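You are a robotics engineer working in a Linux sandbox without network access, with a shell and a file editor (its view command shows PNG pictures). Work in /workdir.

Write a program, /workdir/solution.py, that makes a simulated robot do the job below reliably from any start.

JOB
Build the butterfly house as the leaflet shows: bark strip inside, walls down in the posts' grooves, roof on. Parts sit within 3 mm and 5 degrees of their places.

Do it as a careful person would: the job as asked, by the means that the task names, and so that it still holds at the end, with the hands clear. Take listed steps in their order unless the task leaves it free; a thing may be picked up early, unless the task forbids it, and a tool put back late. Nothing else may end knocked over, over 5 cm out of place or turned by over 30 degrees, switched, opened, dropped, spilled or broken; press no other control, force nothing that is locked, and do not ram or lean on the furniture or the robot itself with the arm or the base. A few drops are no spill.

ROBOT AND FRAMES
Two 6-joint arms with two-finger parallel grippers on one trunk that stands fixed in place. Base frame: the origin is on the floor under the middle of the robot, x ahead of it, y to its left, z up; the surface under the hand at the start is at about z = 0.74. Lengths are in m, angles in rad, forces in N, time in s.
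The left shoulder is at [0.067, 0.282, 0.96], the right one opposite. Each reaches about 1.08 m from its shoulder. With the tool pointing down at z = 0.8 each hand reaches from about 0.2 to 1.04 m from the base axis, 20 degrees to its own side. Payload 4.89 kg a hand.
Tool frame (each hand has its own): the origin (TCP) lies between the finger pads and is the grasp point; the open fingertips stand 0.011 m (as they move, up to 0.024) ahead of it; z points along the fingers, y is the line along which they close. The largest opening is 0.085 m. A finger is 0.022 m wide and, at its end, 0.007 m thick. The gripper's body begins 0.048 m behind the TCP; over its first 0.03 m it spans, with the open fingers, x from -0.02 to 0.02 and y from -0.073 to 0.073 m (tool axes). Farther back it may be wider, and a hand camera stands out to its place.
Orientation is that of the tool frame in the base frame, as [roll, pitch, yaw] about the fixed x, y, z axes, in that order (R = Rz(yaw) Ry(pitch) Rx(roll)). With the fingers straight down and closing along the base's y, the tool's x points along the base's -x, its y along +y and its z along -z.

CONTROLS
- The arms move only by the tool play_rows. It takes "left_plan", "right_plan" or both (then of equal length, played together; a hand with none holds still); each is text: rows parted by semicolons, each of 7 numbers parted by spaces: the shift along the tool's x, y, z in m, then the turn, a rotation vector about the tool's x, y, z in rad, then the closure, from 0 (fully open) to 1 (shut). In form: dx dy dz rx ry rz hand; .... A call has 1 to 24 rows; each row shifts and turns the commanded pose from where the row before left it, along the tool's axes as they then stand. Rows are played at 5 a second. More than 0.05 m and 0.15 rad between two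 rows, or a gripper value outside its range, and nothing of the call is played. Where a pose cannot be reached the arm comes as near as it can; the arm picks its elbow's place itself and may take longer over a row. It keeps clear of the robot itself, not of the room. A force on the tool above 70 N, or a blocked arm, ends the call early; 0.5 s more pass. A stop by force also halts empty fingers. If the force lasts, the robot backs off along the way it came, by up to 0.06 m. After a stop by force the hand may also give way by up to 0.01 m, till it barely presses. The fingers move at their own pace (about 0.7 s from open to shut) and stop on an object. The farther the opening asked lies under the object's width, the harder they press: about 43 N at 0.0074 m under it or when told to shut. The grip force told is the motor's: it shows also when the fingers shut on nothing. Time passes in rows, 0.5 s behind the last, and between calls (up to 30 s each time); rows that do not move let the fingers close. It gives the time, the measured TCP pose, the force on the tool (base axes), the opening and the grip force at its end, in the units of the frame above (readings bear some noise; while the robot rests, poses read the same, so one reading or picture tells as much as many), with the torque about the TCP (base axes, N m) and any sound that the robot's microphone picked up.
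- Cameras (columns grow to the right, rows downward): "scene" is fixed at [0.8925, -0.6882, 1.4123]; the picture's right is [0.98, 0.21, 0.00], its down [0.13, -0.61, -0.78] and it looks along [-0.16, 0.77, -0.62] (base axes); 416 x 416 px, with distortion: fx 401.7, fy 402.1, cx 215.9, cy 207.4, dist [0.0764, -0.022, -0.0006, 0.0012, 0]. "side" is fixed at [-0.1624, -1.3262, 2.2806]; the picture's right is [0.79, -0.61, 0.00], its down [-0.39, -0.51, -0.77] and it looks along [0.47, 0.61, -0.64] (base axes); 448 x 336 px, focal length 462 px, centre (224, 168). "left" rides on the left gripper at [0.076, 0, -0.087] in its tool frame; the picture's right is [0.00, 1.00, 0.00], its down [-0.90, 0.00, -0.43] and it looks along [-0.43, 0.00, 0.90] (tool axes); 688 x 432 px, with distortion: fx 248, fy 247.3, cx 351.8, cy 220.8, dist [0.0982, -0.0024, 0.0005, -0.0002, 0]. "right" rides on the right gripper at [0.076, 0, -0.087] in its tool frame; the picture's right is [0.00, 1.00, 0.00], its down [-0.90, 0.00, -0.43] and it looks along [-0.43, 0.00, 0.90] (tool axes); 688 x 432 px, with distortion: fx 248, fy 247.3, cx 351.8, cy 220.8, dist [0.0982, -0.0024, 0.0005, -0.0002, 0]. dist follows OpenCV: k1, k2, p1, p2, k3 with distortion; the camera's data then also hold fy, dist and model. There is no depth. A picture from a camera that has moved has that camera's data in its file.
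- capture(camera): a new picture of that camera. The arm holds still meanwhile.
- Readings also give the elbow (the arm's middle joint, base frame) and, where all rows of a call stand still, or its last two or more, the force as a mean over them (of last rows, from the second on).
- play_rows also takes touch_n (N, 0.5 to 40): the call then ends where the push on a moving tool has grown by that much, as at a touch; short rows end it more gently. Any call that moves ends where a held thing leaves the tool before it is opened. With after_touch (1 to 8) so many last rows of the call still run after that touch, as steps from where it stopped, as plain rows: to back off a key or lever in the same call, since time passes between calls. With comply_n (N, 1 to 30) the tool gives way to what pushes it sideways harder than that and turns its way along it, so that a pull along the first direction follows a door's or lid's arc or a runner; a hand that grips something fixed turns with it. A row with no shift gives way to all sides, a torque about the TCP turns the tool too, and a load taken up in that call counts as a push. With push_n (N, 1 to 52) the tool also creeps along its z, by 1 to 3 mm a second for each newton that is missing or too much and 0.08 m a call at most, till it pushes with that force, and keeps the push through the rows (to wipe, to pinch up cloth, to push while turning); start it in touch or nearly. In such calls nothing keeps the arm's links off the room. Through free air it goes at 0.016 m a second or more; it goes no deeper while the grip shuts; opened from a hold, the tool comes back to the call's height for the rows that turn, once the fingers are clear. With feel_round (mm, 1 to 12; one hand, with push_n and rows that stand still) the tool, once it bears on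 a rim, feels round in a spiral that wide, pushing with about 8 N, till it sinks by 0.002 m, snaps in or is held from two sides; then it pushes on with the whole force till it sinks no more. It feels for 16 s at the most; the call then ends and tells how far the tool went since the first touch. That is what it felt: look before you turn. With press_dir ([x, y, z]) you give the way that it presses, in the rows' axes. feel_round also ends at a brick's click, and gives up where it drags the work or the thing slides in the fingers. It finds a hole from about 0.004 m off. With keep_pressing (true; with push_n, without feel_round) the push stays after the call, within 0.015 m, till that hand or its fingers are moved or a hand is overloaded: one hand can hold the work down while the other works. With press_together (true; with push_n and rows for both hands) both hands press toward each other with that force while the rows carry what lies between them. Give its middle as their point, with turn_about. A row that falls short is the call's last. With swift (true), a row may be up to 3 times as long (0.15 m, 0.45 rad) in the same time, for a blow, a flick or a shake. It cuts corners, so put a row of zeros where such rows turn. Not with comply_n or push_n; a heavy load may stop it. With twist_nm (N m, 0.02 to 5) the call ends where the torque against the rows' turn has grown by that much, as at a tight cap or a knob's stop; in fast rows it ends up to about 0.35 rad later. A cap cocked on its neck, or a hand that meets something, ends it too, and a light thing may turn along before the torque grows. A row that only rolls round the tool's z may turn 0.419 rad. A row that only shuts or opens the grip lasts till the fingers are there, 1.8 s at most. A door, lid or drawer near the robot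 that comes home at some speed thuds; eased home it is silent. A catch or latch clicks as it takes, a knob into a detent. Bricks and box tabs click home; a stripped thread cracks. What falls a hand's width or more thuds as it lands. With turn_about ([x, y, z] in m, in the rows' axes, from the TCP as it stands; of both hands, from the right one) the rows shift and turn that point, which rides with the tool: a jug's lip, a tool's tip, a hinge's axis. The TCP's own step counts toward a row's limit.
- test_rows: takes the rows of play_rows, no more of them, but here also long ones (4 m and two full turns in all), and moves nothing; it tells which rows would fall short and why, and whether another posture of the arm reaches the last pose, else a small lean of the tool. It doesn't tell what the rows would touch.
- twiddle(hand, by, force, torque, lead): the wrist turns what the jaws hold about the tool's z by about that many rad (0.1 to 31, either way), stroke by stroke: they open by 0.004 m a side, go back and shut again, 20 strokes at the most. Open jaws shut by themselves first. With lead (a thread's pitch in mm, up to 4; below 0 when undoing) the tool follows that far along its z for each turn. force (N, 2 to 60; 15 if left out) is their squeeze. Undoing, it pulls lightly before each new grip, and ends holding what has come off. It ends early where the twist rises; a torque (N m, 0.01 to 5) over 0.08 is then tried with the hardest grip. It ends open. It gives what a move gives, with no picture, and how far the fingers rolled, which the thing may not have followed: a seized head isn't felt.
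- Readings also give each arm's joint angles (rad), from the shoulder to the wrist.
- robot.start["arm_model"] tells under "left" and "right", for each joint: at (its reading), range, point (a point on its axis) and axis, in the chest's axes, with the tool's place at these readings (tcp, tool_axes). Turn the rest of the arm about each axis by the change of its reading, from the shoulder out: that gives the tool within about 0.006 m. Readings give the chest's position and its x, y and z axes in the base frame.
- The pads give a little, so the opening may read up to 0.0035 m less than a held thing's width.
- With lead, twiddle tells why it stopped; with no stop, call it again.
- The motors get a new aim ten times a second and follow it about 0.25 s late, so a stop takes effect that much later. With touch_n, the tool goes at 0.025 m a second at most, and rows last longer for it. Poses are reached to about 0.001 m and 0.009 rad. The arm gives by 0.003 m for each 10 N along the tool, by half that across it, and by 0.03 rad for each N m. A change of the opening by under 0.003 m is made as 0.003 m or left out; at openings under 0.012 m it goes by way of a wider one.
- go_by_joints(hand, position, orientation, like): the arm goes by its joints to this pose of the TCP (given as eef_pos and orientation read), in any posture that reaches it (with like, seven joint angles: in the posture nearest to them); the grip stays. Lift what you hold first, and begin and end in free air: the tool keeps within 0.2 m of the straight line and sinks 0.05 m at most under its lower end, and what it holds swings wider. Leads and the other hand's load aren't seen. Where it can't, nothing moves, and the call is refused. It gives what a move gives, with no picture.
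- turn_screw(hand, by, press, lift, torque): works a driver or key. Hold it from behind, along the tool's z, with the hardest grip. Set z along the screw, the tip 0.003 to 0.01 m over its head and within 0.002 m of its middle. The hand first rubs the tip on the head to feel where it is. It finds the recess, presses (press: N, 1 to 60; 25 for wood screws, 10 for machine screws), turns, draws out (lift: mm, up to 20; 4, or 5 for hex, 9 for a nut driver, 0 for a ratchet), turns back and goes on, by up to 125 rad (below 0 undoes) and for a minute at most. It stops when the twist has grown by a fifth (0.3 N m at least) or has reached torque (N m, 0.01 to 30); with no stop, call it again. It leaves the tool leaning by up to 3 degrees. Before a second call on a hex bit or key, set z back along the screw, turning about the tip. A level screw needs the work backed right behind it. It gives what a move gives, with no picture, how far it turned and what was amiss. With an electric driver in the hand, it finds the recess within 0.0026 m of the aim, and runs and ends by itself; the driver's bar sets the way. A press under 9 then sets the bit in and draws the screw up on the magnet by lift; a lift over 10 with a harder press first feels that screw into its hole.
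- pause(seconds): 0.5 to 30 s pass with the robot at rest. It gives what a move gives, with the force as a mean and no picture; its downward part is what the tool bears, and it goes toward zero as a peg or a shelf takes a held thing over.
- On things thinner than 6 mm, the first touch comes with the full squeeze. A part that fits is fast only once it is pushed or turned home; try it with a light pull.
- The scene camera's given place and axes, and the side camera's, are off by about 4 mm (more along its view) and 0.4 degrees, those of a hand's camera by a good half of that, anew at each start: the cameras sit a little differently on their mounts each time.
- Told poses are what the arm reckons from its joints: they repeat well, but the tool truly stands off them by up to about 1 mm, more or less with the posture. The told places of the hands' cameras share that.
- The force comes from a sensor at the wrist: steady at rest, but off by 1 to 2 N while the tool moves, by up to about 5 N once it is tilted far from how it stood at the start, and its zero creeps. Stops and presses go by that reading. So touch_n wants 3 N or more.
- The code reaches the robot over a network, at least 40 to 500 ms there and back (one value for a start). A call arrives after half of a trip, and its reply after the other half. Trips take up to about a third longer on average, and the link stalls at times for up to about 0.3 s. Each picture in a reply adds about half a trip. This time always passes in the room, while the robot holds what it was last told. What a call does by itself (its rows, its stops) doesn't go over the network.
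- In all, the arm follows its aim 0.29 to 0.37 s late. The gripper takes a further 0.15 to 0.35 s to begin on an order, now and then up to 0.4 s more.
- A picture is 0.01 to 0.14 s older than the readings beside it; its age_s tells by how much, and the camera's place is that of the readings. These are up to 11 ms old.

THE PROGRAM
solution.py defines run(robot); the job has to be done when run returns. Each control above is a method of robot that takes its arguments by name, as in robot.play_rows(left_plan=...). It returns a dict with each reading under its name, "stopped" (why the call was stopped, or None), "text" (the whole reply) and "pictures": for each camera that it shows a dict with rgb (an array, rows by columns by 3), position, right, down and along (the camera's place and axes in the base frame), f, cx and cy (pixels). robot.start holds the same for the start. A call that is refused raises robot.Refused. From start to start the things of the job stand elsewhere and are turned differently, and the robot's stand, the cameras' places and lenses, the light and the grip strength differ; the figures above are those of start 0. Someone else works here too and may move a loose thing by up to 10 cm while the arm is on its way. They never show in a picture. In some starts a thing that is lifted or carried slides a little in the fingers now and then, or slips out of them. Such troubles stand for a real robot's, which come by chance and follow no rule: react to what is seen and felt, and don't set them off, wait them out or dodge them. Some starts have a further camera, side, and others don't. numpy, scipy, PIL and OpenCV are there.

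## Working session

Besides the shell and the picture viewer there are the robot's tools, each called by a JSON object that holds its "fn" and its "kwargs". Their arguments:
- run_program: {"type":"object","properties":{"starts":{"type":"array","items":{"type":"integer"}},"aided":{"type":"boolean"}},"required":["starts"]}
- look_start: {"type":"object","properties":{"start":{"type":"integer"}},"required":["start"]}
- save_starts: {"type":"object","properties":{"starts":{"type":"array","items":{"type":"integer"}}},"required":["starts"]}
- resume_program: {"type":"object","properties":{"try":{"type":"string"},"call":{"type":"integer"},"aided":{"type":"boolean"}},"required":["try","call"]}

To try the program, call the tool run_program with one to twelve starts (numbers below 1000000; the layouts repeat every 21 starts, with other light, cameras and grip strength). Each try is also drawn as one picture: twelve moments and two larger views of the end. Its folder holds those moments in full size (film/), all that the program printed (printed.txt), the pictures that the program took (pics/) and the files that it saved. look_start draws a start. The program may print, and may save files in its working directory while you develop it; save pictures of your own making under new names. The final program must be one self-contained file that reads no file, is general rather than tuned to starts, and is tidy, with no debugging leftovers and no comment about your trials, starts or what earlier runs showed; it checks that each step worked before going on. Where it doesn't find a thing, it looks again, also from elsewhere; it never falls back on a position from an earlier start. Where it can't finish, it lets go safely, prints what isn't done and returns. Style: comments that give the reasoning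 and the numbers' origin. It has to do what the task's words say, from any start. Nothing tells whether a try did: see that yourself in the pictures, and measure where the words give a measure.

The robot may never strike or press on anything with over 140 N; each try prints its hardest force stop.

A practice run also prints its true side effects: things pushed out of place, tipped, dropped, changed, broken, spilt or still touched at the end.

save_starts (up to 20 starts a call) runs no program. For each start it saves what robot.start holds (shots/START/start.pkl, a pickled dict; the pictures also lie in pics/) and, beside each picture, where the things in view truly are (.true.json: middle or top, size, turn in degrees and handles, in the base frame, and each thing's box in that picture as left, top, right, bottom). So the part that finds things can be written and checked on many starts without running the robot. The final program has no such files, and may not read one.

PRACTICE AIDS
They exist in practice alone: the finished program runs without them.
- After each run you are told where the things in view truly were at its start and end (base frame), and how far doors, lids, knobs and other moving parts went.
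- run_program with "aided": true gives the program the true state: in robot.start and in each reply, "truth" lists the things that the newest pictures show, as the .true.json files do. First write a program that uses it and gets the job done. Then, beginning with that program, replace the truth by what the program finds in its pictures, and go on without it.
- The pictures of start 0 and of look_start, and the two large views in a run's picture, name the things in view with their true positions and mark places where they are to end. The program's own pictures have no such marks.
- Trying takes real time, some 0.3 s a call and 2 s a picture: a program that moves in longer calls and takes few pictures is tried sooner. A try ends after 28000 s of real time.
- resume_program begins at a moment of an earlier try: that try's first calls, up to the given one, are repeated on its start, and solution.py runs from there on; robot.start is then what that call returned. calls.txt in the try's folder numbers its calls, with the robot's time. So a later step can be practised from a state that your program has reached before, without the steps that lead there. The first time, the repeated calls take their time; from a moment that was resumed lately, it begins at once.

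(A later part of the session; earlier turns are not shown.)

```bash
cd /workdir && cat src/f_arm.py src/f_insert.py
```

```text
# ----------------------------------------------------------------------------- driving an arm

GUARD_N = 12         # near things a move ends at this push: well over the sensor's drift of 1 to 5 N
PAD_GIVE = 4 * MM    # the opening may read up to 3.5 mm under a held part's width


class Arm:
    """One arm with its gripper and camera.

    Rows move the commanded pose, which is never told. The arm follows it to about half a
    millimetre and a quarter of a degree, so self.aim estimates it with a Kalman filter
    from the readings of all free moves since the last stop.
    """

    READING_SPREAD = np.diag(np.repeat([0.35 * MM, 0.17 * DEG], 3) ** 2)
    DRIFT_SPREAD = np.diag(np.repeat([0.15 * MM, 0.04 * DEG], 3) ** 2)

    def __init__(self, robot, side):
        self.robot, self.side = robot, side
        self.linkage = Linkage(np.add(robot.start['chest position'], robot.start['arm_model'][side]['point'][0]))
        self.part = self.grip = None  # what the hand holds, and how
        self.mount = np.eye(4)  # the camera's true pose in its told frame
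        self._read(robot.start)
        self._restart_aim()
        self.order = self.opening  # the opening asked for

    def _read(self, reply):
        self.pose = shift(*reply[self.side + '_eef_pos'])
        self.pose[:3, :3] = Rotation.from_euler('xyz', reply[self.side + '_orientation']).as_matrix()
        self.force = np.array(reply[self.side + '_wrist_force'])
        self.opening = reply[self.side + '_opening']
        if self.part:
            self.part.pose = self.pose @ inv(self.grip.pose)

    def _restart_aim(self):
        self.aim, self.aim_spread = self.pose, self.READING_SPREAD * 4

    def _update_aim(self, aim, free):
        # An error in the aim's turn becomes an error of place as the tool travels.
        carry = np.eye(6)
        carry[:3, 3:] = np.cross(np.eye(3), aim[:3, 3] - self.aim[:3, 3]).T
        self.aim, self.aim_spread = aim, carry @ self.aim_spread @ carry.T + self.DRIFT_SPREAD
        if free:
            gain = self.aim_spread @ inv(self.aim_spread + self.READING_SPREAD)
            error = gain @ np.r_[self.pose[:3, 3] - aim[:3, 3], untwist(self.pose @ inv(aim))[3:]]
            self.aim = turn(*error[3:]) @ aim
            self.aim[:3, 3] = aim[:3, 3] + error[:3]
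            self.aim_spread = (np.eye(6) - gain) @ self.aim_spread

    def follow(self, poses, touch=None, free=True, **options):
        """Go through these poses, a row each. False if a touch or anything else stopped it.

        free says that the tool ends clear of everything, so that the reading tells the aim.
        """
        closure = float(np.clip(1 - self.order / OPEN, 0, 1))
        options.update({'touch_n': touch} if touch else {})
        poses = [*poses, poses[-1]]  # a still row lets the arm catch up before it is read
        for first in range(0, len(poses), 24):
            chain = [self.aim, *poses[first:first + 24]]
            rows = '; '.join(' '.join('%.6f' % v for v in (*untwist(inv(a) @ b), closure))
                             for a, b in zip(chain, chain[1:]))
            reply = self.robot.play_rows(**{self.side + '_plan': rows}, **options)
            self._read(reply)
            ends_free = free and first + 24 >= len(poses)
            fell_short = ends_free and np.linalg.norm(self.pose[:3, 3] - chain[-1][:3, 3]) > 6 * MM
            if reply['stopped'] or fell_short:
                self._restart_aim()
            else:
                self._update_aim(chain[-1], ends_free)
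            if self.part and self.opening < self.grip.width - PAD_GIVE:
                part, self.part = self.part.at(None), None
                raise Trouble(f'the {part.name} slipped out of the {self.side} hand')
            if reply['stopped']:
                return False
        return True

    def line(self, goal, touch=None, free=True):
        return self.follow(between(self.aim, goal, 0.02), touch, free)

    def glide(self, poses):
        """Follow a finely spaced route in rows of up to 35 mm and 0.12 rad."""
        kept = [self.aim]
        for pose, after in zip(poses, poses[1:]):
            step = untwist(inv(kept[-1]) @ after)
            if np.linalg.norm(step[:3]) > 0.035 or np.linalg.norm(step[3:]) > 0.12:
                kept.append(pose)
        kept.append(poses[-1])
        return self.follow([pose for a, b in zip(kept, kept[1:]) for pose in between(a, b, 0.045, 0.14)])

    def wipe(self, poses, force):
        """Go through these poses pressing down, after a second for the force to build up."""
        push = max(1, force - self.weight())
        self.follow([self.aim] * 5 + poses, free=False, push_n=push, press_dir=(-self.aim[2, :3]).tolist())
        self._restart_aim()

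    def set_jaws(self, opening):
        self.order = opening
        self.follow([self.aim], free=False)

    def weight(self):
        """The downward force on the tool, as a mean over some still rows."""
        self.follow([self.aim] * 2, free=False)
        return -self.force[2]

    def hand(self):
        return hand_boxes(self.opening).at(self.pose)

    def boxes(self):
        """The arm from its elbow on, with what it holds."""
        return Boxes.joined([self.hand(), self.linkage.boxes(self.pose)] + ([self.part.boxes()] if self.part else []))


# ----------------------------------------------------------------------------- going in

TOUCH_N = 3.5  # just over the force sensor's wander in motion


class Insertion:
    """One attempt to bring the held part from over its seat down into it."""

    def __init__(self, arm, seat, entry, attempt):
        self.arm, self.entry = arm, entry
        # The bark's slot leaves a degree of play; later attempts cover a turn misjudged by more.
        self.seat = seat @ turn(z=(0, 0, 0.7, -0.7)[attempt] * DEG)

    def tool(self, *where, **how):
        return self.seat @ self.entry.pose(*where, **how) @ self.arm.grip.pose

    def place(self, point):
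        """Where this point of the part is, from its own place at the mouth, in the seat's axes."""
        return apply(inv(self.seat) @ self.arm.part.pose, point) - point - self.entry.depth * UP

    def height(self):
        return self.place(self.entry.corner)[2]

    def sink(self, height, touch, step=1.2 * MM):
        """Straight down till the corner is at this height; False at a touch before that."""
        goal = shift(z=height - self.height()) @ self.arm.aim
        return self.arm.follow(between(self.arm.aim, goal, step), touch, free=False)

    def run(self):
        kind = self.arm.part.kind
        entered = self.enter_peg() if kind.peg else self.enter_wall() if kind is WALL else self.enter_roof()
        return entered and self.go_home()

    def back_out(self):
        self.arm.line(shift(z=self.entry.hover - self.height()) @ self.arm.aim)

    def enter_peg(self):
        """The tilted peg's lowest corner dips into the hole, slides on to the hole's corner and
        draws the loose board along a little. The far edges are then sure to clear the rim.

        One picture tells the corner's direction much better than its distance. So it comes in
        along the camera's line of sight, and the touch tells the distance.
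        """
        arm = self.arm
        # Held 3 mm inward, the peg's end meets the far rim when its corner is this deep.
        dip = ((self.entry.size - 2.4 * MM) * np.sin(self.entry.tilt)).min()
        target = self.tool(-dip, -3 * MM)
        sight = unit(apply(target @ inv(arm.grip.pose), self.entry.corner) - apply(target, CAMERA))
        sight /= max(-sight[2], np.linalg.norm(sight[:2]))
        sight[2] = -1
        first, last = shift(*-6 * MM * sight) @ target, shift(*6 * MM * sight) @ target
        if not arm.line(first, GUARD_N):
            return False
        free = arm.force[2]
        touched = not arm.follow(between(first, last, 1.4 * MM), TOUCH_N, free=False)
        error = self.height() + dip
        note('touch %d err %.1f F %.1f' % (touched, error / MM, arm.force[2] - free))
        if not touched or error > 4.5 * MM:
            return False
        # A millimetre too low, it stays pressed into the hole with about 3 N while it slides.
        start = self.height() - error
        way = [(start, -3, 1)] + [(start - 1 * MM, out, 1) for out in (-2.5, -1.5, -0.5, 0.5, 1.3)]
        way += [(min(start - 1 * MM, -depth * MM), out, lean) for depth, out, lean in (
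            (2.7, 2, 1), (3.4, 2, 1), (4, 2, 1), (4.5, 2.2, 0.8),
            (5.2, 2.4, 0.6), (6, 2.5, 0.4), (7, 2.5, 0.2), (8, 2.5, 0))]
        seen, arm.grip.pose = arm.grip.pose, inv(shift(*error * sight) @ arm.part.pose) @ arm.pose
        poses = [self.tool(height, out * MM, lean) for height, out, lean in way]
        offset = shift(*arm.aim[:3, 3] - poses[0][:3, 3])
        done = arm.follow([offset @ pose for pose in poses[1:]], 9, free=False)
        note('slide %d h %.1f F %s' % (done, self.height() / MM, arm.force))
        if self.height() > -5 * MM:
            arm.grip.pose = seen
            return False
        return True

    def peck(self, places, depth):
        """Lower a wall at these places (outward, sideways; mm) till its low corner gets this deep."""
        arm, corner = self.arm, self.entry.corner
        for out, aside in places:
            if self.height() < -depth:
                break
            step = np.array([out * self.entry.side[0], aside, 0]) * MM - self.place(corner) * [1, 1, 0]
            lifted = shift(z=1.5 * MM) @ arm.aim
            arm.follow([lifted, shift(*self.seat[:3, :3] @ step) @ lifted], free=False)
            self.sink(-18 * MM, TOUCH_N)
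            note('peck %.1f %.1f h %.1f' % (*self.place(corner)[:2] / MM, self.height() / MM))
        return self.height() < -depth

    def enter_wall(self):
        """A wall's lowest 4 mm are tapered. That guides it sideways, but along the wall the taper
        ends in a step, which catches unless it is clear of the groove's bottom.

        So the low end goes in with room to spare, till the high end (9 mm up) lands on its post.
        Then it leans its own post back, which gives the high end room. Then the wall is levelled.
        """
        arm = self.arm
        return (arm.line(self.tool(3 * MM, -3 * MM), GUARD_N)
                and self.peck([(-3, 0), (-4, 1.5), (-4, -1.5)], 6.5 * MM)
                and self.peck([(1, 0), (2.5, 1.2), (2.5, -1.2), (4, 0)], 16 * MM)
                and arm.follow(between(arm.aim, self.tool(-22 * MM, lean=0), 3 * MM, 1 * DEG), 8, free=False))

    def enter_roof(self):
        """The plug's edges are chamfered and the walls give way, so it goes straight in."""
        return self.arm.line(self.tool(4 * MM), GUARD_N)

    def go_home(self):
        """Down to the seat; it is reached if the part comes to bear no more than 2 mm short."""
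        arm, bottom = self.arm, self.arm.grip.early - self.entry.depth
        if self.height() > bottom + 12 * MM:
            self.sink(bottom + 6 * MM, 8, 5 * MM)
        touched = not self.sink(bottom - (0 if arm.grip.early else 4 * MM), 6)
        note('home %d %.1f F %s' % (touched, (self.height() - bottom) / MM, arm.force))
        return self.height() < bottom + 2.5 * MM
```

```bash
cd /workdir && cat src/d_plan.py
```

```text
# ----------------------------------------------------------------------------- planning

TABLE = Boxes([shift(1.0, 0.0, TABLE_Z - 0.1)], [(0.6, 1.5, 0.1)])
MARGIN = 4 * MM      # least gap between the robot and a thing that it isn't to touch
SLACK = 10 * MM      # the jaws are this much wider than a part while they pass over it
STAND_OFF = 65 * MM  # a part is looked at from this far back along the fingers
DETOUR_COST = 12     # dearer plans give way to those that grip the part more than once
MEETING = (0.78, 0.0, 1.02)  # where the hands pass a part: over the table and all that is on it
RUN_UP = 0.13        # from this far back the second hand comes straight in


class Entry:
    """The way into a seat: the part leans so that one corner of its lower end goes in first.

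    side gives the signs of that corner's x and y. Poses are the part's, in the seat's frame.
    """

    # For each kind: the size of its lower end (mm), its tilts (degrees), the seat's depth and the
    # height over the seat's mouth for the last look (mm). A peg tilts as far as its play allows
    # at a depth of 4 mm; a wall's tilt lifts one end by 9 mm.
    WAYS = {BARK: (BARK.peg, (7, 9.5), 15, 30), POST: (POST.peg, (8, 8), 15, 30),
            WALL: ((79, 0), (6.5, 0), 120, 16), ROOF: ((0, 0), (0, 0), 12, 16)}

    def __init__(self, kind, side):
        size, tilt, depth, hover = map(np.array, self.WAYS[kind])
        self.size, self.tilt, self.depth, self.hover = size * MM, tilt * DEG, depth * MM, hover * MM
        self.side = np.array(side, float)
        self.corner = np.r_[self.side * self.size / 2, 0]

    def pose(self, height, out=0.0, lean=1.0):
        """The corner this high over the mouth and this far outward of its own place."""
        tilt = lean * self.side * self.tilt
        return (shift(*self.corner + np.r_[self.side * out, self.depth + height])
                @ turn(-tilt[1], tilt[0]) @ shift(*-self.corner))


def entries(kind):
    """The ways in, each with a cost. A post pushes the loose board a little on its way in;
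    along the board's diagonal that doesn't turn it, and pulling is steadier than shoving."""
    if kind is POST:
        sides = {(-1, -1): 0, (1, 1): 0.3, (1, -1): 1, (-1, 1): 1}
    elif kind is BARK:
        sides = dict.fromkeys(rectangle(2, 2), 0)
    elif kind is WALL:
        sides = {(1, 0): 0, (-1, 0): 0}
    else:
        sides = {(0, 0): 0}
    return [(Entry(kind, side), cost) for side, cost in sides.items()]


class Grip:
    """The tool's pose in a part's frame, and the part's width between the pads."""

    def __init__(self, pose, width, cost=0.0, on_top=True):
        self.pose, self.width, self.cost, self.on_top = pose, width, cost, on_top
        self.opening = min(width + SLACK, OPEN)
        # Fingers on a wall's ends would meet the posts; it is let go this high and slides home.
        self.early = 30 * MM if width > 0.07 else 0.0


def top_grips(kind):
    """Grips on a part's top end. The pads lie flat on two faces and the hand may slant about
    the line between them, which lengthens the reach by up to 0.16 m. A slant of about 15
    degrees with the camera underneath gives the best view of the part's lower end."""
    for (about, width, height, cost), slant in itertools.product(kind.holds, range(-50, 51, 5)):
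        pose = shift(z=height * MM) @ turn(z=about * DEG) @ turn(y=-slant * DEG) @ HAND_DOWN
        yield Grip(pose, width * MM, cost + ((slant - 15) / 30) ** 2 + (slant < 0))


def side_grips(kind):
    """Grips anywhere on a part's body and from any side, for one that lies or is to be passed on.

    The fingertips go in to several depths. The less of the pads bears, the more they slant and
    the farther off the middle they are, the dearer the grip.
    """
    pad = np.mgrid[-10:11:2, 0:1, -24.5:0:1].reshape(3, -1).T * MM  # one point for each 2 square mm
    narrow = [axis for axis in range(3) if 2 * kind.half[axis] < OPEN - MARGIN]
    for axis, sign, angle in itertools.product(narrow, (1, -1), np.arange(0, 360, 15) * DEG):
        y, width = sign * np.eye(3)[axis], 2 * kind.half[axis]
        z = np.roll([0, np.cos(angle), np.sin(angle)], axis)
        axes = np.column_stack([np.cross(y, z), y, z])
        across = kind.half @ np.abs(axes[:, 0])
        for aside in np.arange(-4, 5) * 14 * MM:
            if abs(aside) > max(across - 10 * MM, 0):
                continue
            entry = first_hit(axes @ [aside, 0, -1], z, kind.half) - 1
            most = 25
            for depth in np.array([2, 3.3, 4.6, 7, 10.5, 15, 21]) * MM + entry:
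                area = 2 * (np.abs((pad + [aside, 0, depth]) @ axes.T) < kind.half).all(1).sum()
                if area > most:
                    most, pose = area, shift(*axes @ [aside, 0, depth - fingertip(width)])
                    pose[:3, :3] = axes
                    cost = 150 / area + abs(np.sin(2 * angle)) + (aside / 0.05) ** 2
                    yield Grip(kind.body @ pose, width, cost, on_top=False)


def draw_height(part, things):
    """How far a part has to rise to be clear of all that it touches."""
    boxes = part.boxes()
    tops = [thing.boxes().bounds()[1][:, 2].max() for thing in things
            if thing is not part and thing.kind is not LEAFLET and boxes.gap(thing.boxes()) < 1 * MM]
    return max(tops, default=TABLE_Z) - boxes.bounds()[0][:, 2].min() + 8 * MM


class Planner:
    """Checks an arm's poses against its reach, the things on the table and any more boxes.

    The tins are not among the things: they stand at the back, beyond the reach of the hands.
    """

    def __init__(self, linkage, things, *more):
        self.linkage = linkage
        self.room = Boxes.joined([TABLE, *more] + [thing.boxes() for thing in things])
        tops = [thing.boxes().bounds()[1][:, 2].max() for thing in things if thing.kind is not LEAFLET]
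        self.ceiling = max([TABLE_Z + 0.15, *tops]) + 0.02

    def gap(self, poses, opening, load=None):
        moving = Boxes.joined([hand_boxes(opening)] + ([load] if load else []))
        return Boxes.joined([moving.at(poses), self.linkage.boxes(poses)]).gap(self.room)

    def route(self, start, goal, opening, load=None):
        """Poses from start to goal: up, over the top of everything, and down. None if blocked."""
        ends = self.linkage.postures([start, goal])
        moving = Boxes.joined([hand_boxes(opening)] + ([load] if load else []))
        # An end may itself be nearer to something than MARGIN; no way can mend that.
        needed = min(MARGIN, self.gap([start, goal], opening, load) - 1 * MM)
        spacing = [0.015, 0.012, 0.012, 0.04, 0.04, 0.06]
        for extra in np.arange(0, 0.19, 0.03):
            tops = ends.copy()
            for top, pose in zip(tops, (start, goal)):
                top[2] += max(0, self.ceiling + extra - moving.at(pose).bounds()[0][:, 2].min())
                top[1] = min(top[1], np.sqrt(STRETCH ** 2 - top[2] ** 2))
            rise, over, fall = (self.linkage.poses(np.linspace(a, b, 2 + int(np.abs((b - a) / spacing).max())))
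                                for a, b in zip([ends[0], *tops], [*tops, ends[1]]))
            poses = np.r_[rise[1:], over[1:], fall[1:]]
            if (moving.at(over).bounds()[0][:, 2].min() > self.ceiling - 0.005
                    and self.gap(poses, opening, load) >= needed):
                return poses
        return None

    def cost(self, poses, opening):
        """Less reach to spare and narrower gaps cost more; inf if it can't be done."""
        spare = self.linkage.spare(poses)
        if spare < 0:
            return np.inf
        gap = self.gap(poses, opening)
        if gap < MARGIN:
            return np.inf
        return max(0, 1 - spare / 0.02) + max(0, 1 - gap / 0.012)

    def pick_cost(self, pose, grip, draw=10 * MM):
        """Of taking a part from this pose, or of setting it down there. Once shut, the
        fingertips may be within half a millimetre of what it lies on."""
        swing = fingertip(grip.width) - fingertip(grip.opening)
        tool = pose @ grip.pose @ shift(z=swing + 0.5 * MM - MARGIN)
        return self._leave_cost(tool, grip, shift(z=draw) @ tool)

    def _leave_cost(self, tool, grip, *more):
        """Of the way between a part and the stand-off, where the jaws open wide for the camera."""
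        back = tool @ shift(z=-STAND_OFF)
        cost = self.cost([tool, tool @ shift(z=-STAND_OFF / 2), back, *more], grip.opening)
        return cost if np.isinf(cost) or self.gap([back], OPEN) > MARGIN else np.inf

    def seat_cost(self, kind, seat, grip, ways):
        """The cheapest (cost, turn, entry) for this grip, over the part's equal turns and the ways in."""
        best = (np.inf, None, None)
        for spin in kind.turns:
            cost = self._leave_cost(seat @ spin @ shift(z=grip.early) @ grip.pose, grip)
            for entry, extra in ways:
                if cost + extra < best[0]:
                    way = [entry.pose(entry.hover), entry.pose(-4 * MM), entry.pose(-8 * MM, lean=0)]
                    total = cost + extra + self.cost(seat @ spin @ way @ grip.pose, grip.width)
                    if total < best[0]:
                        best = (total, spin, entry)
        return best

    def views(self, point):
        """Tool poses from which the camera sees this point from about 0.25 m."""
        for heading, slant, roll, back in itertools.product(range(0, 360, 45), (10, 35), (0, 180), (0.13, 0.2)):
            pose = (shift(*point) @ turn(z=heading * DEG) @ turn(y=-slant * DEG)
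                    @ shift(z=back) @ turn(z=roll * DEG) @ HAND_DOWN)
            if self.linkage.spare(pose) > 0 and self.gap([pose], OPEN) > 0.02:
                yield pose


def free_spots(things):
    """Places on the table well clear of all things. They lie among them, so not off the table."""
    corners = np.concatenate([apply(t.pose, t.kind.points)[:, :2] for t in things])
    spots = np.mgrid[0.5:1.0:0.02, -0.4:0.4:0.02].reshape(2, -1).T
    spots = spots[Delaunay(corners).find_simplex(spots) >= 0]
    boxes = Boxes.joined([t.boxes() for t in things])
    pillar = Boxes.spanning((-1, 1, -1, 1, 0, 200))
    room = np.array([pillar.at(shift(x, y, TABLE_Z)).gap(boxes, 0.09) for x, y in spots])
    chosen = []
    for i in np.argsort(np.linalg.norm(spots - (0.7, 0), axis=1) - 4 * room):
        if room[i] > 0.035 and all(np.linalg.norm(spots[i] - other) > 0.06 for other in chosen):
            chosen.append(spots[i])
    return chosen[:6]


class Plan:
    """An arm's grip on a part, and where it takes the part: by an entry into a seat (given in the
    board's frame), to a spot on the table, or to a spot in the air where the plan then takes over.
    With a drag, the fingertips only press on the part and lead it through those poses."""

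    def __init__(self, cost=np.inf, arm=None, grip=None, seat=None, entry=None, spot=None, then=None, drag=None):
        self.cost, self.arm, self.grip = cost, arm, grip
        self.seat, self.entry, self.spot, self.then, self.drag = seat, entry, spot, then, drag


def by_cost(plans):
    return sorted((plan for plan in plans if np.isfinite(plan.cost)), key=lambda plan: plan.cost)


class Errand:
    """Finds ways to bring one part from where it is, on the table or in a hand, into one seat."""

    def __init__(self, arms, part, seat, board, things):
        self.part, self.seat, self.board = part, seat, board
        self.things = [thing for thing in things if thing is not part]
        self.planners = {arm: Planner(arm.linkage, self.things) for arm in arms}
        self.boxes = Boxes.joined([thing.boxes() for thing in self.things])
        self.draw = draw_height(part, things)
        # After a setback the costs are shaken up, so that the same way isn't tried over and over.
        random = np.random.default_rng(part.setbacks)
        self.whim = lambda: min(part.setbacks, 2) * random.random()
        self.ways = [(entry, cost + self.whim()) for entry, cost in entries(part.kind)]

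    def from_spot(self, spot):
        return Errand(self.planners, self.part.ghost(spot), self.seat, self.board, self.things)

    def starts(self, grips, worthwhile=lambda cost: True):
        """The grips that can be had on the part, as plans that lead nowhere yet."""
        holders = [arm for arm in self.planners if arm.part is self.part]
        for arm in holders:
            yield Plan(0.0, arm, arm.grip)
        for grip in [] if holders else by_cost(grips):
            for arm, planner in self.planners.items():
                if worthwhile(grip.cost) and (self.part.pose @ grip.pose)[2, 2] < -0.4:
                    cost = grip.cost + self.whim() + planner.pick_cost(self.part.pose, grip, self.draw)
                    if np.isfinite(cost):
                        yield Plan(cost, arm, grip)

    def seated(self, start):
        cost, spin, entry = self.planners[start.arm].seat_cost(
            self.part.kind, self.board.pose @ self.seat, start.grip, self.ways)
        return Plan() if entry is None else Plan(start.cost + cost, start.arm, start.grip, self.seat @ spin, entry)

    def direct(self):
        best = Plan()
        for start in self.starts(top_grips(self.part.kind), lambda cost: cost < best.cost):
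            if start.grip.on_top and start.cost < best.cost:
                best = min(best, self.seated(start), key=lambda plan: plan.cost)
        return best

    def staged(self):
        """Stand the part on the table, where another grip or the other arm can carry on."""
        kind, best = self.part.kind, Plan()
        starts = by_cost(self.starts(top_grips(kind)))[:40]
        for (x, y), yaw in itertools.product(free_spots(self.things), np.arange(0, 360 / len(kind.turns), 30)):
            spot = shift(x, y, TABLE_Z) @ turn(z=yaw * DEG)
            if kind.solids.at(spot).gap(self.boxes) < 0.015:
                continue
            first = Plan()
            for start, spin in itertools.product(starts, kind.turns):
                if start.cost < min(first.cost, best.cost):
                    cost = start.cost + self.planners[start.arm].pick_cost(spot @ spin, start.grip)
                    if cost < first.cost:
                        first = Plan(cost, start.arm, start.grip, spot=spot @ spin)
            if first.cost < best.cost:
                first.cost += self.from_spot(spot).direct().cost
                best = min(best, first, key=lambda plan: plan.cost)
        return best

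    def meeting(self, one, other):
        """A pose of the part in which both these plans' hands can hold it, or None.

        The hands come down from left and right, some 90 degrees apart.
        """
        left, right = sorted((one, other), key=lambda plan: -plan.arm.linkage.shoulder[1])
        tools = np.array([left.grip.pose, right.grip.pose])
        if not -0.6 < tools[0, :3, 2] @ tools[1, :3, 2] < 0.35:
            return None
        hands = [Boxes.joined([hand_boxes(plan.grip.opening).at([tool, tool @ shift(z=-STAND_OFF / 2)]),
                               hand_boxes(OPEN).at(tool @ shift(z=-STAND_OFF))])
                 for plan, tool in zip((left, right), tools)]
        if hands[0].gap(hands[1]) < 3 * MARGIN:
            return None
        y, z = unit(tools[1, :3, 2] - tools[0, :3, 2]), -unit(tools[:, :3, 2].sum(0))
        frame = shift(*tools[:, :3, 3].mean(0))
        frame[:3, :3] = np.column_stack([np.cross(y, z), y, z])
        for about, slant in itertools.product((0, 25, -25), (10, 30)):
            pose = shift(*MEETING) @ turn(z=about * DEG) @ turn(y=-slant * DEG) @ inv(frame)
            if all(self.planners[plan.arm].cost([pose @ tool, pose @ tool @ shift(z=-RUN_UP)], OPEN) == 0
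                   for plan, tool in zip((left, right), tools)):
                return pose
        return None

    def passed(self, start, takers):
        """The cheapest plan in which start's hand passes the part to one of these, sorted by cost."""
        for then in takers:
            spot = None if then.arm is start.arm else self.meeting(start, then)
            if spot is not None:
                return Plan(start.cost + then.cost + 3, start.arm, start.grip, spot=spot, then=then)
        return Plan()

    def handed_over(self):
        """Pass the part to the other hand; if need be, back again too."""
        kind, sides = self.part.kind, list(side_grips(self.part.kind))
        starts = by_cost(self.starts([*top_grips(kind), *sides]))
        takers = by_cost(self.seated(Plan(grip.cost, arm, grip))
                         for arm in self.planners for grip in top_grips(kind)) if starts else []
        best = self.cheapest(starts, takers)
        if best.cost > DETOUR_COST:
            middles = by_cost(self.passed(Plan(grip.cost, arm, grip), takers)
                              for arm in self.planners for grip in by_cost(sides)[:150])
            best = min(best, self.cheapest(starts, middles), key=lambda plan: plan.cost)
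        return best

    def cheapest(self, starts, takers):
        best = Plan()
        for start in starts:
            options = [then for then in takers if start.cost + then.cost + 3 < best.cost]
            best = min(best, self.passed(start, options), key=lambda plan: plan.cost)
        return best

    def best(self):
        """A wall can't stand on its tapered edge, and the roof's knob has room for one hand only."""
        plans = [self.direct()]
        if plans[0].cost > DETOUR_COST and self.part.kind is not WALL:
            plans.append(self.staged())
        if min(plan.cost for plan in plans) > DETOUR_COST and self.part.kind is not ROOF:
            plans.append(self.handed_over())
        return min(plans, key=lambda plan: plan.cost)

    def slides(self):
        """The free ways to slide and turn the part on the table, each as a chain of its poses.
        Those come first that end in an open place, well within reach, after a short way."""
        kind, ways = self.part.kind, []
        body = self.part.pose @ kind.body
        least = min(self.part.boxes().gap(self.boxes), 3 * MM) - 1 * MM
        for heading, length, spin in itertools.product(
                np.arange(0, 360, 20) * DEG, (0.02, 0.05, 0.08, 0.12, 0.16, 0.2), (0, 0.6, -0.6, 1.2, -1.2)):
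            end = turn(z=spin) @ body
            end[:3, 3] = body[:3, 3] + length * turn(z=heading)[:3, 0]
            way = between(body, end, 0.012, 0.08) @ inv(kind.body)
            if kind.solids.at(way).gap(self.boxes) > least:
                x, y = end[:2, 3]
                astray = max(0, x - 0.88, 0.72 - x) + max(0, abs(y) - 0.45)
                room = kind.solids.at(way[-1]).gap(self.boxes, 0.04)
                ways.append((10 * astray - room / 0.04 + 2 * length + 0.3 * abs(spin) + 0.2 * self.whim(), way))
        return [way for _, way in sorted(ways, key=lambda option: option[0])]

    def presses(self, rise):
        """Plans that set the fingertips' lower edge on the part's upper face, at most this far
        over its lowest spot. Two tips set apart can also turn the part."""
        body, half = self.part.pose @ self.part.kind.body, self.part.kind.half
        up = np.abs(body[2, :3]).argmax()
        spans = [np.unique(np.array([-1, 0, 1]) * max(size - 12 * MM, 0)) for size in half]
        spans[up] = [half[up] * np.sign(body[2, up])]
        points = apply(body, np.array(list(itertools.product(*spans))))
        level = body[:3, np.abs(body[2, :3]).argmin()]
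        for contact, apart, heading, slant, roll in itertools.product(
                points[points[:, 2] < points[:, 2].min() + rise], (0, 45 * MM), range(0, 360, 45), range(5, 56, 10), (1, -1)):
            frame = shift(*contact) @ turn(z=np.arctan2(level[1], level[0]) + heading * DEG)
            tips = apply(inv(body) @ frame, np.outer([1, -1], [0, apart / 2 + 4 * MM, 0]))
            if apart and (np.abs(tips) > half + 1 * MM).any():
                continue
            tool = (frame @ turn(y=-slant * DEG) @ turn(z=(1 - roll) * 90 * DEG)
                    @ HAND_DOWN @ shift(-roll * 11 * MM, 0, -fingertip(apart)))
            grip = Grip(inv(self.part.pose) @ tool, apart, slant / 60 + 20 * np.linalg.norm(contact - body[:3, 3]))
            for arm, planner in self.planners.items():
                yield Plan(grip.cost + planner.pick_cost(self.part.pose, grip) + self.whim(), arm, grip)

    def dragged(self):
        """Draw a lying part that no grip gets at to where one does, or at least to a better place.

        It is pressed on its low side if may be, else what it leans on would be drawn along.
        """
        presses = (by_cost(self.presses(5 * MM)) or by_cost(self.presses(np.inf)))[:200]
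        plans, sides = [], by_cost(side_grips(self.part.kind))[:300]
        for way in self.slides():
            turned = not np.allclose(way[-1, :3, :3], self.part.pose[:3, :3])
            press = next((press for press in presses if (press.grip.width or not turned) and np.isfinite(
                self.planners[press.arm].cost(way @ press.grip.pose, press.grip.width)
                + self.planners[press.arm].pick_cost(way[-1], press.grip))), None)
            if press:
                spot = min(settled(self.part, way[-1], self.things), key=lambda pose: self.part.ghost(pose).middle()[2])
                plans.append(Plan(press.cost, press.arm, press.grip, spot=spot, drag=way))
                if any(self.from_spot(spot).starts(sides)):
                    return plans[-1]
        return plans[0] if plans else Plan()
```

```bash
cd /workdir && cat src/e_vision.py
```

```text
# ----------------------------------------------------------------------------- pictures

# Colours as log(R/G), log(G/B) and log brightness with the table's grey taken as 1:
# the middle of each, then its spread over light and shade.
COLOURS = {
    'grey': ((0.0, 0.0, 0.0), (0.03, 0.03, 0.6)),
    'black': ((0.02, 0.02, -1.4), (0.08, 0.08, 0.3)),
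    'white': ((0.055, 0.09, 0.0), (0.035, 0.045, 0.6)),
    'tan': ((0.19, 0.34, 0.0), (0.045, 0.07, 0.4)),
    'orange': ((0.34, 0.38, -0.05), (0.055, 0.07, 0.3)),
    'brown': ((0.35, 0.32, -1.15), (0.08, 0.09, 0.35)),
    'red': ((0.85, 0.12, -0.3), (0.2, 0.07, 0.4)),
    'yellow': ((0.25, 1.0, -0.25), (0.1, 0.25, 0.4)),
    'green': ((-0.44, 0.4, -0.45), (0.12, 0.1, 0.4)),
    'blue': ((-0.33, -0.37, -0.35), (0.1, 0.1, 0.4)),
}


def sample(image, pixels):
    """The image's values at these places (column, row), between pixels too."""
    flat = np.reshape(pixels, (-1, 2)).astype(np.float32)
    rows = np.resize(flat, (len(flat) // 512 + 1, 512, 2))
    values = cv2.remap(image, rows, None, cv2.INTER_LINEAR, borderMode=cv2.BORDER_REPLICATE)
    return values.reshape(-1, *image.shape[2:])[:len(flat)].reshape(pixels.shape[:-1] + image.shape[2:])


class Picture:
    """A picture of an arm's camera, with the boxes of the hands as they stood."""

    def __init__(self, shot, arm, hands):
        self.arm, self.hands = arm, hands
        u, _, v = np.linalg.svd(np.column_stack([shot['right'], shot['down'], shot['along']]))
        self.told = shift(*shot['position'])
        self.told[:3, :3] = u @ v
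        self.focal = np.array([shot['f'], shot.get('fy', shot['f'])])
        self.centre = np.array([shot['cx'], shot['cy']]) - 0.5
        self.distortion = np.array(shot.get('dist', np.zeros(5)), float)
        rgb = shot['rgb'].astype(np.float32)
        self.size = np.array(rgb.shape[1::-1])
        # Lines of sight, one for every 4 x 4 pixels, as points 1 m ahead of the camera.
        pixels = np.moveaxis(np.mgrid[1.5:self.size[1]:4, 1.5:self.size[0]:4][::-1], 0, -1)
        rays = cv2.undistortPoints((pixels.reshape(-1, 1, 2) - self.centre) / self.focal, np.eye(3), self.distortion)
        self.rays = np.c_[rays[:, 0], np.ones(len(rays))]
        self.clear = self.image_of(self.shows(apply(self.camera, self.rays)))
        self.rgb = cv2.GaussianBlur(rgb / self._table_colour(rgb), (0, 0), 0.6)
        red, green, blue = np.moveaxis(np.log(self.rgb + 0.08), -1, 0)
        tone = np.stack([red - green, green - blue, (red + green + blue) / 3], -1)
        likeness = {name: np.exp(-0.5 * (((tone - middle) / spread) ** 2).sum(-1))
                    for name, (middle, spread) in COLOURS.items()}
        total = sum(likeness.values()) + 1e-4  # the small rest stands for any other colour
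        self.share = {name: (value / total).astype(np.float32) for name, value in likeness.items()}
        # White has only a faint tint; where it is lit, it is brighter than the table in all channels.
        self.share['white'] = np.maximum(self.share['white'], np.clip((self.rgb.min(-1) - 1.12) / 0.2, 0, 1))

    @property
    def camera(self):
        return self.told @ self.arm.mount

    def project(self, points, camera=None):
        """Pixels of base-frame points; what is behind or far beside the camera lands outside."""
        local = apply(inv(self.camera if camera is None else camera), points)
        x, y = np.moveaxis(np.clip(local[..., :2] / np.maximum(local[..., 2:], 1e-4), -2.5, 2.5), -1, 0)
        k1, k2, p1, p2, k3 = self.distortion
        r2 = x * x + y * y
        radial = 1 + r2 * (k1 + r2 * (k2 + r2 * k3))
        return np.stack([x * radial + 2 * p1 * x * y + p2 * (r2 + 2 * x * x),
                         y * radial + 2 * p2 * x * y + p1 * (r2 + 2 * y * y)], -1) * self.focal + self.centre

    def shows(self, points):
        """Which points are in the picture and not behind a hand."""
        pixels = self.project(points)
        shown = ((pixels > 4) & (pixels < self.size - 5)).all(1)
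        shown[shown] = ~self.hands.hide(self.camera[:3, 3], points[shown])
        return shown

    def image_of(self, values):
        """A full-size image from one value for each line of sight."""
        coarse = values.reshape(-1, (self.size[0] + 2) // 4).astype(np.float32)
        return cv2.resize(coarse, tuple(self.size.tolist()), interpolation=cv2.INTER_NEAREST)

    def _table_colour(self, rgb):
        """The table is grey, so its colour takes out the light's strength and cast."""
        points = np.mgrid[0.62:1.1:0.01, -0.7:0.7:0.01, TABLE_Z:1:1].reshape(3, -1).T
        colours = sample(rgb, self.project(points[self.shows(points)])) + 1
        grey = colours[(colours.max(1) < 1.35 * colours.min(1)) & (colours.min(1) > 40)]
        return np.median(grey if len(grey) > 20 else rgb.reshape(-1, 3), 0)


class Trace:
    """A part's visible edges in one picture, and the picture's own edges near each of them.

    For each sample point: offsets (px, along the edge's normal) and strengths (0 to 1) of up to
    four edges in the picture, and slope, the px by which it moves per m of the point's motion.
    """

    def __init__(self, picture, part, blockers, window):
        kind, eye, axes = part.kind, picture.camera[:3, 3], part.pose[:3, :3]
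        points = apply(part.pose, kind.points)
        a, b = kind.face_a @ axes.T, kind.face_b @ axes.T
        facing_a, facing_b = ((face * unit(eye - points)).sum(1) for face in (a, b))
        outline = facing_a * facing_b < 0
        # A face seen nearly edge-on blurs its two edges into one; only the outer one is kept.
        keep = (outline | kind.crisp & (np.minimum(facing_a, facing_b) > 0.12)) & picture.shows(points)
        pixels = picture.project(points)
        motion = np.stack([picture.project(points + 0.1 * MM * axis) - pixels for axis in np.eye(3)], -1) / (0.1 * MM)
        along = np.einsum('nij,nj->ni', motion, kind.steps @ axes.T)
        # Where the view crowds the samples, they are thinned out evenly to one in 2 px.
        keep &= np.linalg.norm(along, axis=1) / 2 > np.arange(len(points)) * 0.618 % 1
        keep[keep] = ~(blockers.hide(eye, points[keep], 1 * MM) | part.boxes().hide(eye, points[keep], -1 * MM))
        self.points, self.pixels, self.outline = points[keep], pixels[keep], outline[keep]
        motion, along = motion[keep], unit(along[keep])
        outward = np.where((facing_a > facing_b)[:, None], b, a)[keep]
        self.normal = along[:, ::-1] * [1, -1]
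        self.normal[np.einsum('ni,nij,nj->n', self.normal, motion, outward) < 0] *= -1
        self.slope = np.einsum('ni,nij->nj', self.normal, motion)

        steps = np.arange(-window - 2, window + 2.1, 0.5)
        line = self.pixels[:, None] + steps[:, None] * self.normal[:, None]
        rgb = sum(sample(picture.rgb, line + k * along[:, None]) for k in (-1.2, 0, 1.2)) / 3
        own = sample(picture.share[part.colour], line)
        change = np.linalg.norm(rgb[:, 2:] - rgb[:, :-2], axis=-1)
        before, here, after = change[:, 2:-4], change[:, 3:-3], change[:, 4:-2]
        inner, outer = own[:, :-8], own[:, 8:]  # the part's colour 2 px to either side
        coloured = np.where(self.outline[:, None], inner * (1 - 0.5 * outer), np.maximum(inner, outer))
        strength = (here >= before) * (here > after) * here ** 2 / (here ** 2 + 0.06 ** 2) * (0.15 + 0.85 * coloured)
        offset = steps[4:-4] + 0.25 * (after - before) / np.maximum(2 * here - before - after, 1e-6)
        strongest = np.argsort(-strength, 1)[:, :4]
        self.strengths = np.take_along_axis(strength, strongest, 1)
        self.offsets = np.take_along_axis(np.clip(offset, -99, 99), strongest, 1)

    def rows(self, frame):
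        """px per unit of a twist of the part about this frame."""
        slope = self.slope @ frame[:3, :3]
        return np.c_[slope, np.cross(apply(inv(frame), self.points), slope)]


def matches(offsets, strengths, predicted, width):
    """For each sample the offset of the edge that suits the prediction best, and how well."""
    value = strengths * np.exp(-0.5 * ((offsets - predicted[:, None]) / width) ** 2)
    best = np.arange(len(value)), value.argmax(1)
    return offsets[best], value[best]


def solve(rows, traces, start, widths):
    """Robust least squares for unknowns of unit prior spread that stand at start now.

    Samples of one edge share their errors, so each counts as good to 1 px only.
    """
    offsets, strengths = (np.concatenate([getattr(t, name) for t in traces]) for name in ('offsets', 'strengths'))
    step = np.zeros(len(start))
    for width in widths:
        offset, weight = matches(offsets, strengths, rows @ step, width)
        step = np.linalg.solve((rows.T * weight) @ rows + np.eye(len(step)), rows.T @ (weight * offset) - start)
    return step


def fit(pictures, parts, things, spread, frame=None):
    """Move these parts, as one body, till their edges lie on the pictures' edges.

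    spread is how far off they may be (three shifts, three turns) in the axes of frame, by
    default the base's at the first part. Gives the share of their edges that was found.
    A seventh unknown swells the outline, else blur that widens it would pass for nearness.
    """
    frame = shift(*parts[0].pose[:3, 3]) if frame is None else frame
    spread, first = np.array(spread), [part.pose for part in parts]
    blockers = [Boxes.joined([t.boxes() for t in things if t is not part]) for part in parts]
    random = np.random.default_rng(0)
    state, support = np.zeros(7), 0.0
    for window in (16, 6, 3):
        traces = [Trace(picture, part, others, window)
                  for picture in pictures for part, others in zip(parts, blockers)]
        if sum(len(t.points) for t in traces) < 12:
            return 0.0
        rows = np.concatenate([np.c_[t.rows(frame) * spread, 0.4 * t.outline] for t in traces])
        offsets, strengths = (np.concatenate([getattr(t, name) for t in traces]) for name in ('offsets', 'strengths'))
        if window == 16:
            # Parallel edges lie close together, so whole poses are tried first, ever nearer to the best.
            some = random.permutation(len(rows))[:250]
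            tries = np.zeros((30, 7))
            for scatter, width in ((1.2, 2.0), (0.5, 1.4), (0.2, 1.0)):
                tries = np.r_[tries, np.repeat(tries, 40, 0) + scatter * random.normal(size=(1200, 7))]
                miss = (tries @ rows[some].T)[..., None] - offsets[some]
                score = (strengths[some] * np.exp(-0.5 * (miss / width) ** 2)).max(2).mean(1)
                tries = tries[np.argsort(0.002 * (tries ** 2).sum(1) - score)[:30]]
            state = tries[0]
        else:
            state[6] = 0
            step = solve(rows, traces, state, (1.5, 1.2, 1.0, 0.8) if window == 6 else (0.8, 0.7, 0.7))
            support = matches(offsets, strengths, rows @ step, 1.0)[1].mean()
            state = state + step
        for part, pose in zip(parts, first):
            part.pose = frame @ twist(state[:6] * spread) @ inv(frame) @ pose
    return support


def marks_seen(pictures, part, things):
    """Above 0 if the part's marks show where its pose puts them, below 0 if they are missing.

    The nearer and the more square-on a mark is seen, the more it counts.
    """
    if part.colour not in MARKS:
        return 0.0
    points, beside, normals = np.swapaxes(MARKS[part.colour], 0, 1)
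    points, beside = apply(part.pose, points * MM), apply(part.pose, beside * MM)
    others = Boxes.joined([t.boxes() for t in things if t is not part])
    total = 0.0
    for picture in pictures:
        eye = picture.camera[:3, 3]
        facing = (normals @ part.pose[:3, :3].T * unit(eye - points)).sum(1)
        weights = np.maximum(facing - 0.25, 0) * (0.2 / np.linalg.norm(eye - points, axis=1)) ** 3
        for ends in (points, beside):
            weights *= picture.shows(ends) & ~others.hide(eye, ends)
        one, other = (np.log(sample(picture.rgb, picture.project(ends)) + 0.08) for ends in (points, beside))
        total += weights @ (np.minimum(np.linalg.norm(one - other, axis=1) / 0.25, 2) - 1)
    return total


def turn_to_marks(pictures, part, things):
    """Of the poses of a square part that differ by quarter turns, take the one that its marks tell."""
    poses = [part.pose @ spin for spin in QUARTER_TURNS]
    seen = [marks_seen(pictures, part.at(pose), things) for pose in poses]
    part.pose = poses[np.argmax(seen)]


def calibrate(pictures, parts, things):
    """Find how the cameras sit on their mounts, along with these parts' places on the table.

    The pictures must be taken with the hands turned in different ways.
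    """
    arms = list(dict.fromkeys(picture.arm for picture in pictures))
    spreads = np.array([[2 * MM, 2 * MM, 4 * MM] + [0.3 * DEG] * 3] * len(arms)  # mounts, as stated
                       + [[0.4 * MM] * 3 + [0.03 * DEG] * 3] * len(pictures)   # the arm's own error
                       + [[5 * MM, 5 * MM, 0, 0, 0, 5 * DEG]] * len(parts))
    state = np.zeros_like(spreads)
    state[:len(arms)] = [untwist(arm.mount) for arm in arms] / spreads[:len(arms)]
    told, first = [picture.told for picture in pictures], [part.pose for part in parts]
    for window, widths in ((9, (4, 3, 2, 1.5)), (4, (1.5, 1.2, 1.0)), (3, (0.8, 0.7))):
        traces, rows = [], []
        for (i, picture), (j, part) in itertools.product(enumerate(pictures), enumerate(parts)):
            trace = Trace(picture, part, Boxes.joined([t.boxes() for t in things if t is not part]), window)
            row = np.zeros((len(trace.points), *spreads.shape))
            row[:, arms.index(picture.arm)] = row[:, len(arms) + i] = -trace.rows(picture.camera)
            row[:, len(arms) + len(pictures) + j] = trace.rows(part.pose)
            traces.append(trace)
            rows.append((row * spreads).reshape(-1, spreads.size))
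        state += solve(np.concatenate(rows), traces, state.ravel(), widths).reshape(-1, 6)
        twists = iter(map(twist, state * spreads))
        for arm in arms:
            arm.mount = next(twists)
        for picture, pose in zip(pictures, told):
            picture.told = pose @ next(twists)
        for part, pose in zip(parts, first):
            part.pose = pose @ next(twists)


class Colouring:
    """Scores poses of a part: its colour should fill its outline and stop just outside.

    What known things hide says nothing, nor does their own colour if it is the same.
    """

    def __init__(self, pictures, part, things):
        self.pictures, self.half = pictures, part.kind.solids.halves[0]
        self.random = np.random.default_rng(0)
        others = [thing for thing in things if thing is not part]
        blockers = Boxes.joined([thing.boxes() for thing in others])
        alike = Boxes.joined([thing.boxes() for thing in others if thing.colour == part.colour])
        self.layers = []
        for picture in pictures:
            eye, ends = picture.camera[:3, 3], apply(picture.camera, picture.rays)
            depth = np.minimum(blockers.reach(eye, ends), 9)
            telling = picture.clear * picture.image_of(alike.reach(eye, ends, 2 * MM) > depth)
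            own = picture.share[part.colour]
            if part.colour == 'white':  # dim shadows near wood have that tint too
                own = np.minimum(1, 2 * own * np.clip((picture.rgb.mean(-1) - 0.6) / 0.5, 0, 1))
            self.layers.append(np.dstack([own, telling, picture.image_of(depth)]))

    def votes(self, points):
        """For each picture: whether it tells about each point, and the share of the colour there."""
        for picture, layers in zip(self.pictures, self.layers):
            own, telling, depth = np.moveaxis(sample(layers, picture.project(points)), -1, 0)
            yield telling * ((points - picture.camera[:3, 3]) @ picture.camera[:3, 2] < depth + 5 * MM), own

    def likely(self, points):
        tells, own = np.swapaxes(list(self.votes(points)), 0, 1)
        return (tells * own).sum(0) / (tells.sum(0) + 1)

    def score(self, middles, axes):
        """Of poses of the part's body, given by their middles and axes."""
        n = 60
        inside, outside = self.random.uniform(-1, 1, (2, n, 3))
        outside /= np.abs(outside).max(1, keepdims=True)
        outside *= self.half + self.random.uniform(0.04, 0.15, (n, 1)) * np.linalg.norm(self.half)
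        points = middles[:, None] + np.r_[inside * self.half, outside] @ axes.swapaxes(1, 2)
        total, told = 0, 0
        for picture, (tells, own) in zip(self.pictures, self.votes(points)):
            eye = (picture.camera[:3, 3] - middles)[:, None] @ axes
            ring = tells[:, n:] * np.isinf(first_hit(eye, outside - eye, self.half))
            spill = (ring * own[:, n:]).sum(1) / (ring.sum(1) + 1)
            total += (tells[:, :n] * (own[:, :n] - spill[:, None])).mean(1)
            told += tells[:, :n].mean(1)
        sunk = TABLE_Z - (middles[:, 2] - np.abs(axes[:, 2]) @ self.half)
        return total / (told + 0.15 * len(self.pictures)) - np.maximum(sunk, 0) / 0.05


def locate(pictures, part, things, rest=None, near=None, count=3):
    """The likeliest poses of a part by its colour, best first: [(score, pose)].

    rest is the part's pose on the table up to a shift and a turn about the upright; without it
    the part may lie in any way. Random poses around points of its colour are bred and culled.
    """
    colouring, random = Colouring(pictures, part, things), np.random.default_rng(0)
    body = part.kind.solids.poses[0]
    low, high = ((0.5, -0.75), (1.25, 0.75)) if near is None else (near[:2] - 0.08, near[:2] + 0.08)
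    heights = [4, 12, 22, 33, 45, 60, 80, 100, 125, 145] if rest is None else [(rest @ body)[2, 3] / MM]
    grid = np.stack(np.meshgrid(*map(np.arange, low, high, [7 * MM] * 2), TABLE_Z + np.array(heights) * MM), -1)
    grid = grid.reshape(-1, 3)
    weights = colouring.likely(grid) ** 4 + 1e-12
    middles = grid[random.choice(len(grid), 2400, p=weights / weights.sum())]
    if rest is None:
        # Most things come to rest on one of their faces.
        faces = Rotation.create_group('O').as_matrix()[random.integers(24, size=1600)]
        axes = np.r_[faces, Rotation.random(800, random).as_matrix()]
    else:
        axes = np.tile(rest[:3, :3], (len(middles), 1, 1))
    axes = Rotation.from_rotvec(random.uniform(0, 2 * np.pi, (len(axes), 1)) * UP).as_matrix() @ axes
    size = np.linalg.norm(colouring.half)
    for scatter in size * np.array([0.25, 0.16, 0.1, 0.06, 0.04, 0.025, 0.015, 0]):
        scores = colouring.score(middles, axes)
        # Keep the best of poses that differ, so that one good guess doesn't crowd out the rest.
        spans = np.c_[middles, ((axes * colouring.half) @ axes.swapaxes(1, 2)).reshape(-1, 9)]
        kept, left = [], scores.copy()
        for _ in range(24):
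            kept.append(left.argmax())
            distance = np.linalg.norm(spans - spans[kept[-1]], axis=1)
            left -= (distance < (1.5 * scatter or 0.3 * size)) + 0.03 * (distance < 0.5 * size)
        if not scatter:
            break
        parents = np.repeat(kept, 30)
        steps = random.normal(size=(len(parents), 2, 3)) * scatter
        steps[::30] = 0
        steps[:, 1] /= size
        level = (random.random(len(parents)) < 0.4) | (rest is not None)
        steps[level] *= [(1, 1, rest is None), (0, 0, 1)]
        middles, axes = middles[parents] + steps[:, 0], Rotation.from_rotvec(steps[:, 1]).as_matrix() @ axes[parents]
    found = []
    for i in kept[:count]:
        pose = shift(*middles[i])
        pose[:3, :3] = axes[i]
        found.append((scores[i], pose @ inv(body)))
    return found


def settled(part, pose, things):
    """The pose laid flat on each face that points down at all, on the table or on what stands there."""
    kind, body = part.kind, pose @ part.kind.body
    others = Boxes.joined([thing.boxes() for thing in things if thing is not part])
    for axis in np.flatnonzero(np.abs(body[2, :3]) > 0.35):
        normal = body[:3, axis] * np.sign(body[2, axis])
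        flat = turn(*unit(np.cross(normal, UP)) * np.arccos(min(normal[2], 1))) @ body @ inv(kind.body)
        flat = shift(*body[:3, 3] - (flat @ kind.body)[:3, 3]) @ flat
        drop = kind.solids.at(flat).bounds()[0][:, 2].min() - TABLE_Z
        poses = [shift(z=lift * MM - drop) @ flat for lift in (0, 20, 30)]  # table, board, holders
        yield next((pose for pose in poses if kind.solids.at(pose).gap(others) > -6 * MM), poses[0])


def find_standing(pictures, part, things, rest=np.eye(4)):
    """Give a thing that stands as it should its likeliest pose. Returns how well colour and edges agree."""
    size = np.linalg.norm(part.kind.half[:2])
    options = []
    spins = range(0, 180, 30) if part.kind is BARK else [0]  # colour tells little of so slim a thing's turn
    for (score, pose), spin in itertools.product(locate(pictures, part, things, rest), spins):
        spread = (6 * MM, 6 * MM, 0, 0, 0, 6 * MM / size)
        support = fit(pictures, [part.at(pose @ turn(z=spin * DEG))], things, spread)
        options.append(((score + support) / 2, part.pose))
    note(part.name[:6] + ' %.2f' % max(o[0] for o in options))
    score, part.pose = max(options, key=lambda option: option[0])
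    return score


def find_loose(pictures, part, things):
    """Better the rough pose of a part that may lie in any way. Returns how well colour and edges agree."""
    kind, colouring, starts = part.kind, Colouring(pictures, part, things), [part.pose]
    for _, pose in locate(pictures, part, things, near=part.middle(), count=2):
        for either in (pose, pose @ kind.upside_down):
            starts += [either, *settled(part, either, things)]

    def best_of(poses, marks_weight):
        options = []
        for pose in poses:
            support = fit(pictures, [part.at(pose)], things, [3 * MM] * 3 + [4 * DEG] * 3, shift(*part.middle()))
            upright = 0.5 * part.pose[2, 2]  # a fall seldom ends in a headstand
            options.append((support, marks_weight * (marks_seen(pictures, part, things) + upright), part.pose))
        supports, marks, poses = map(np.array, zip(*options))
        bodies = poses @ kind.body
        scores = supports + colouring.score(bodies[:, :3, 3], bodies[:, :3, :3])
        if marks_weight: note(' '.join('%.2f/%.2f' % pair for pair in zip(scores, marks)))
        best = (scores + marks).argmax()
        return scores[best] / 2, poses[best]

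    # The outline is the same either way up, and a post's also after a quarter turn.
    spins = QUARTER_TURNS[:4 if kind is POST else 1]
    _, best = best_of(starts, 0)
    score, part.pose = best_of([best @ flip @ spin for flip in (np.eye(4), kind.upside_down) for spin in spins], 0.1)
    return score
```

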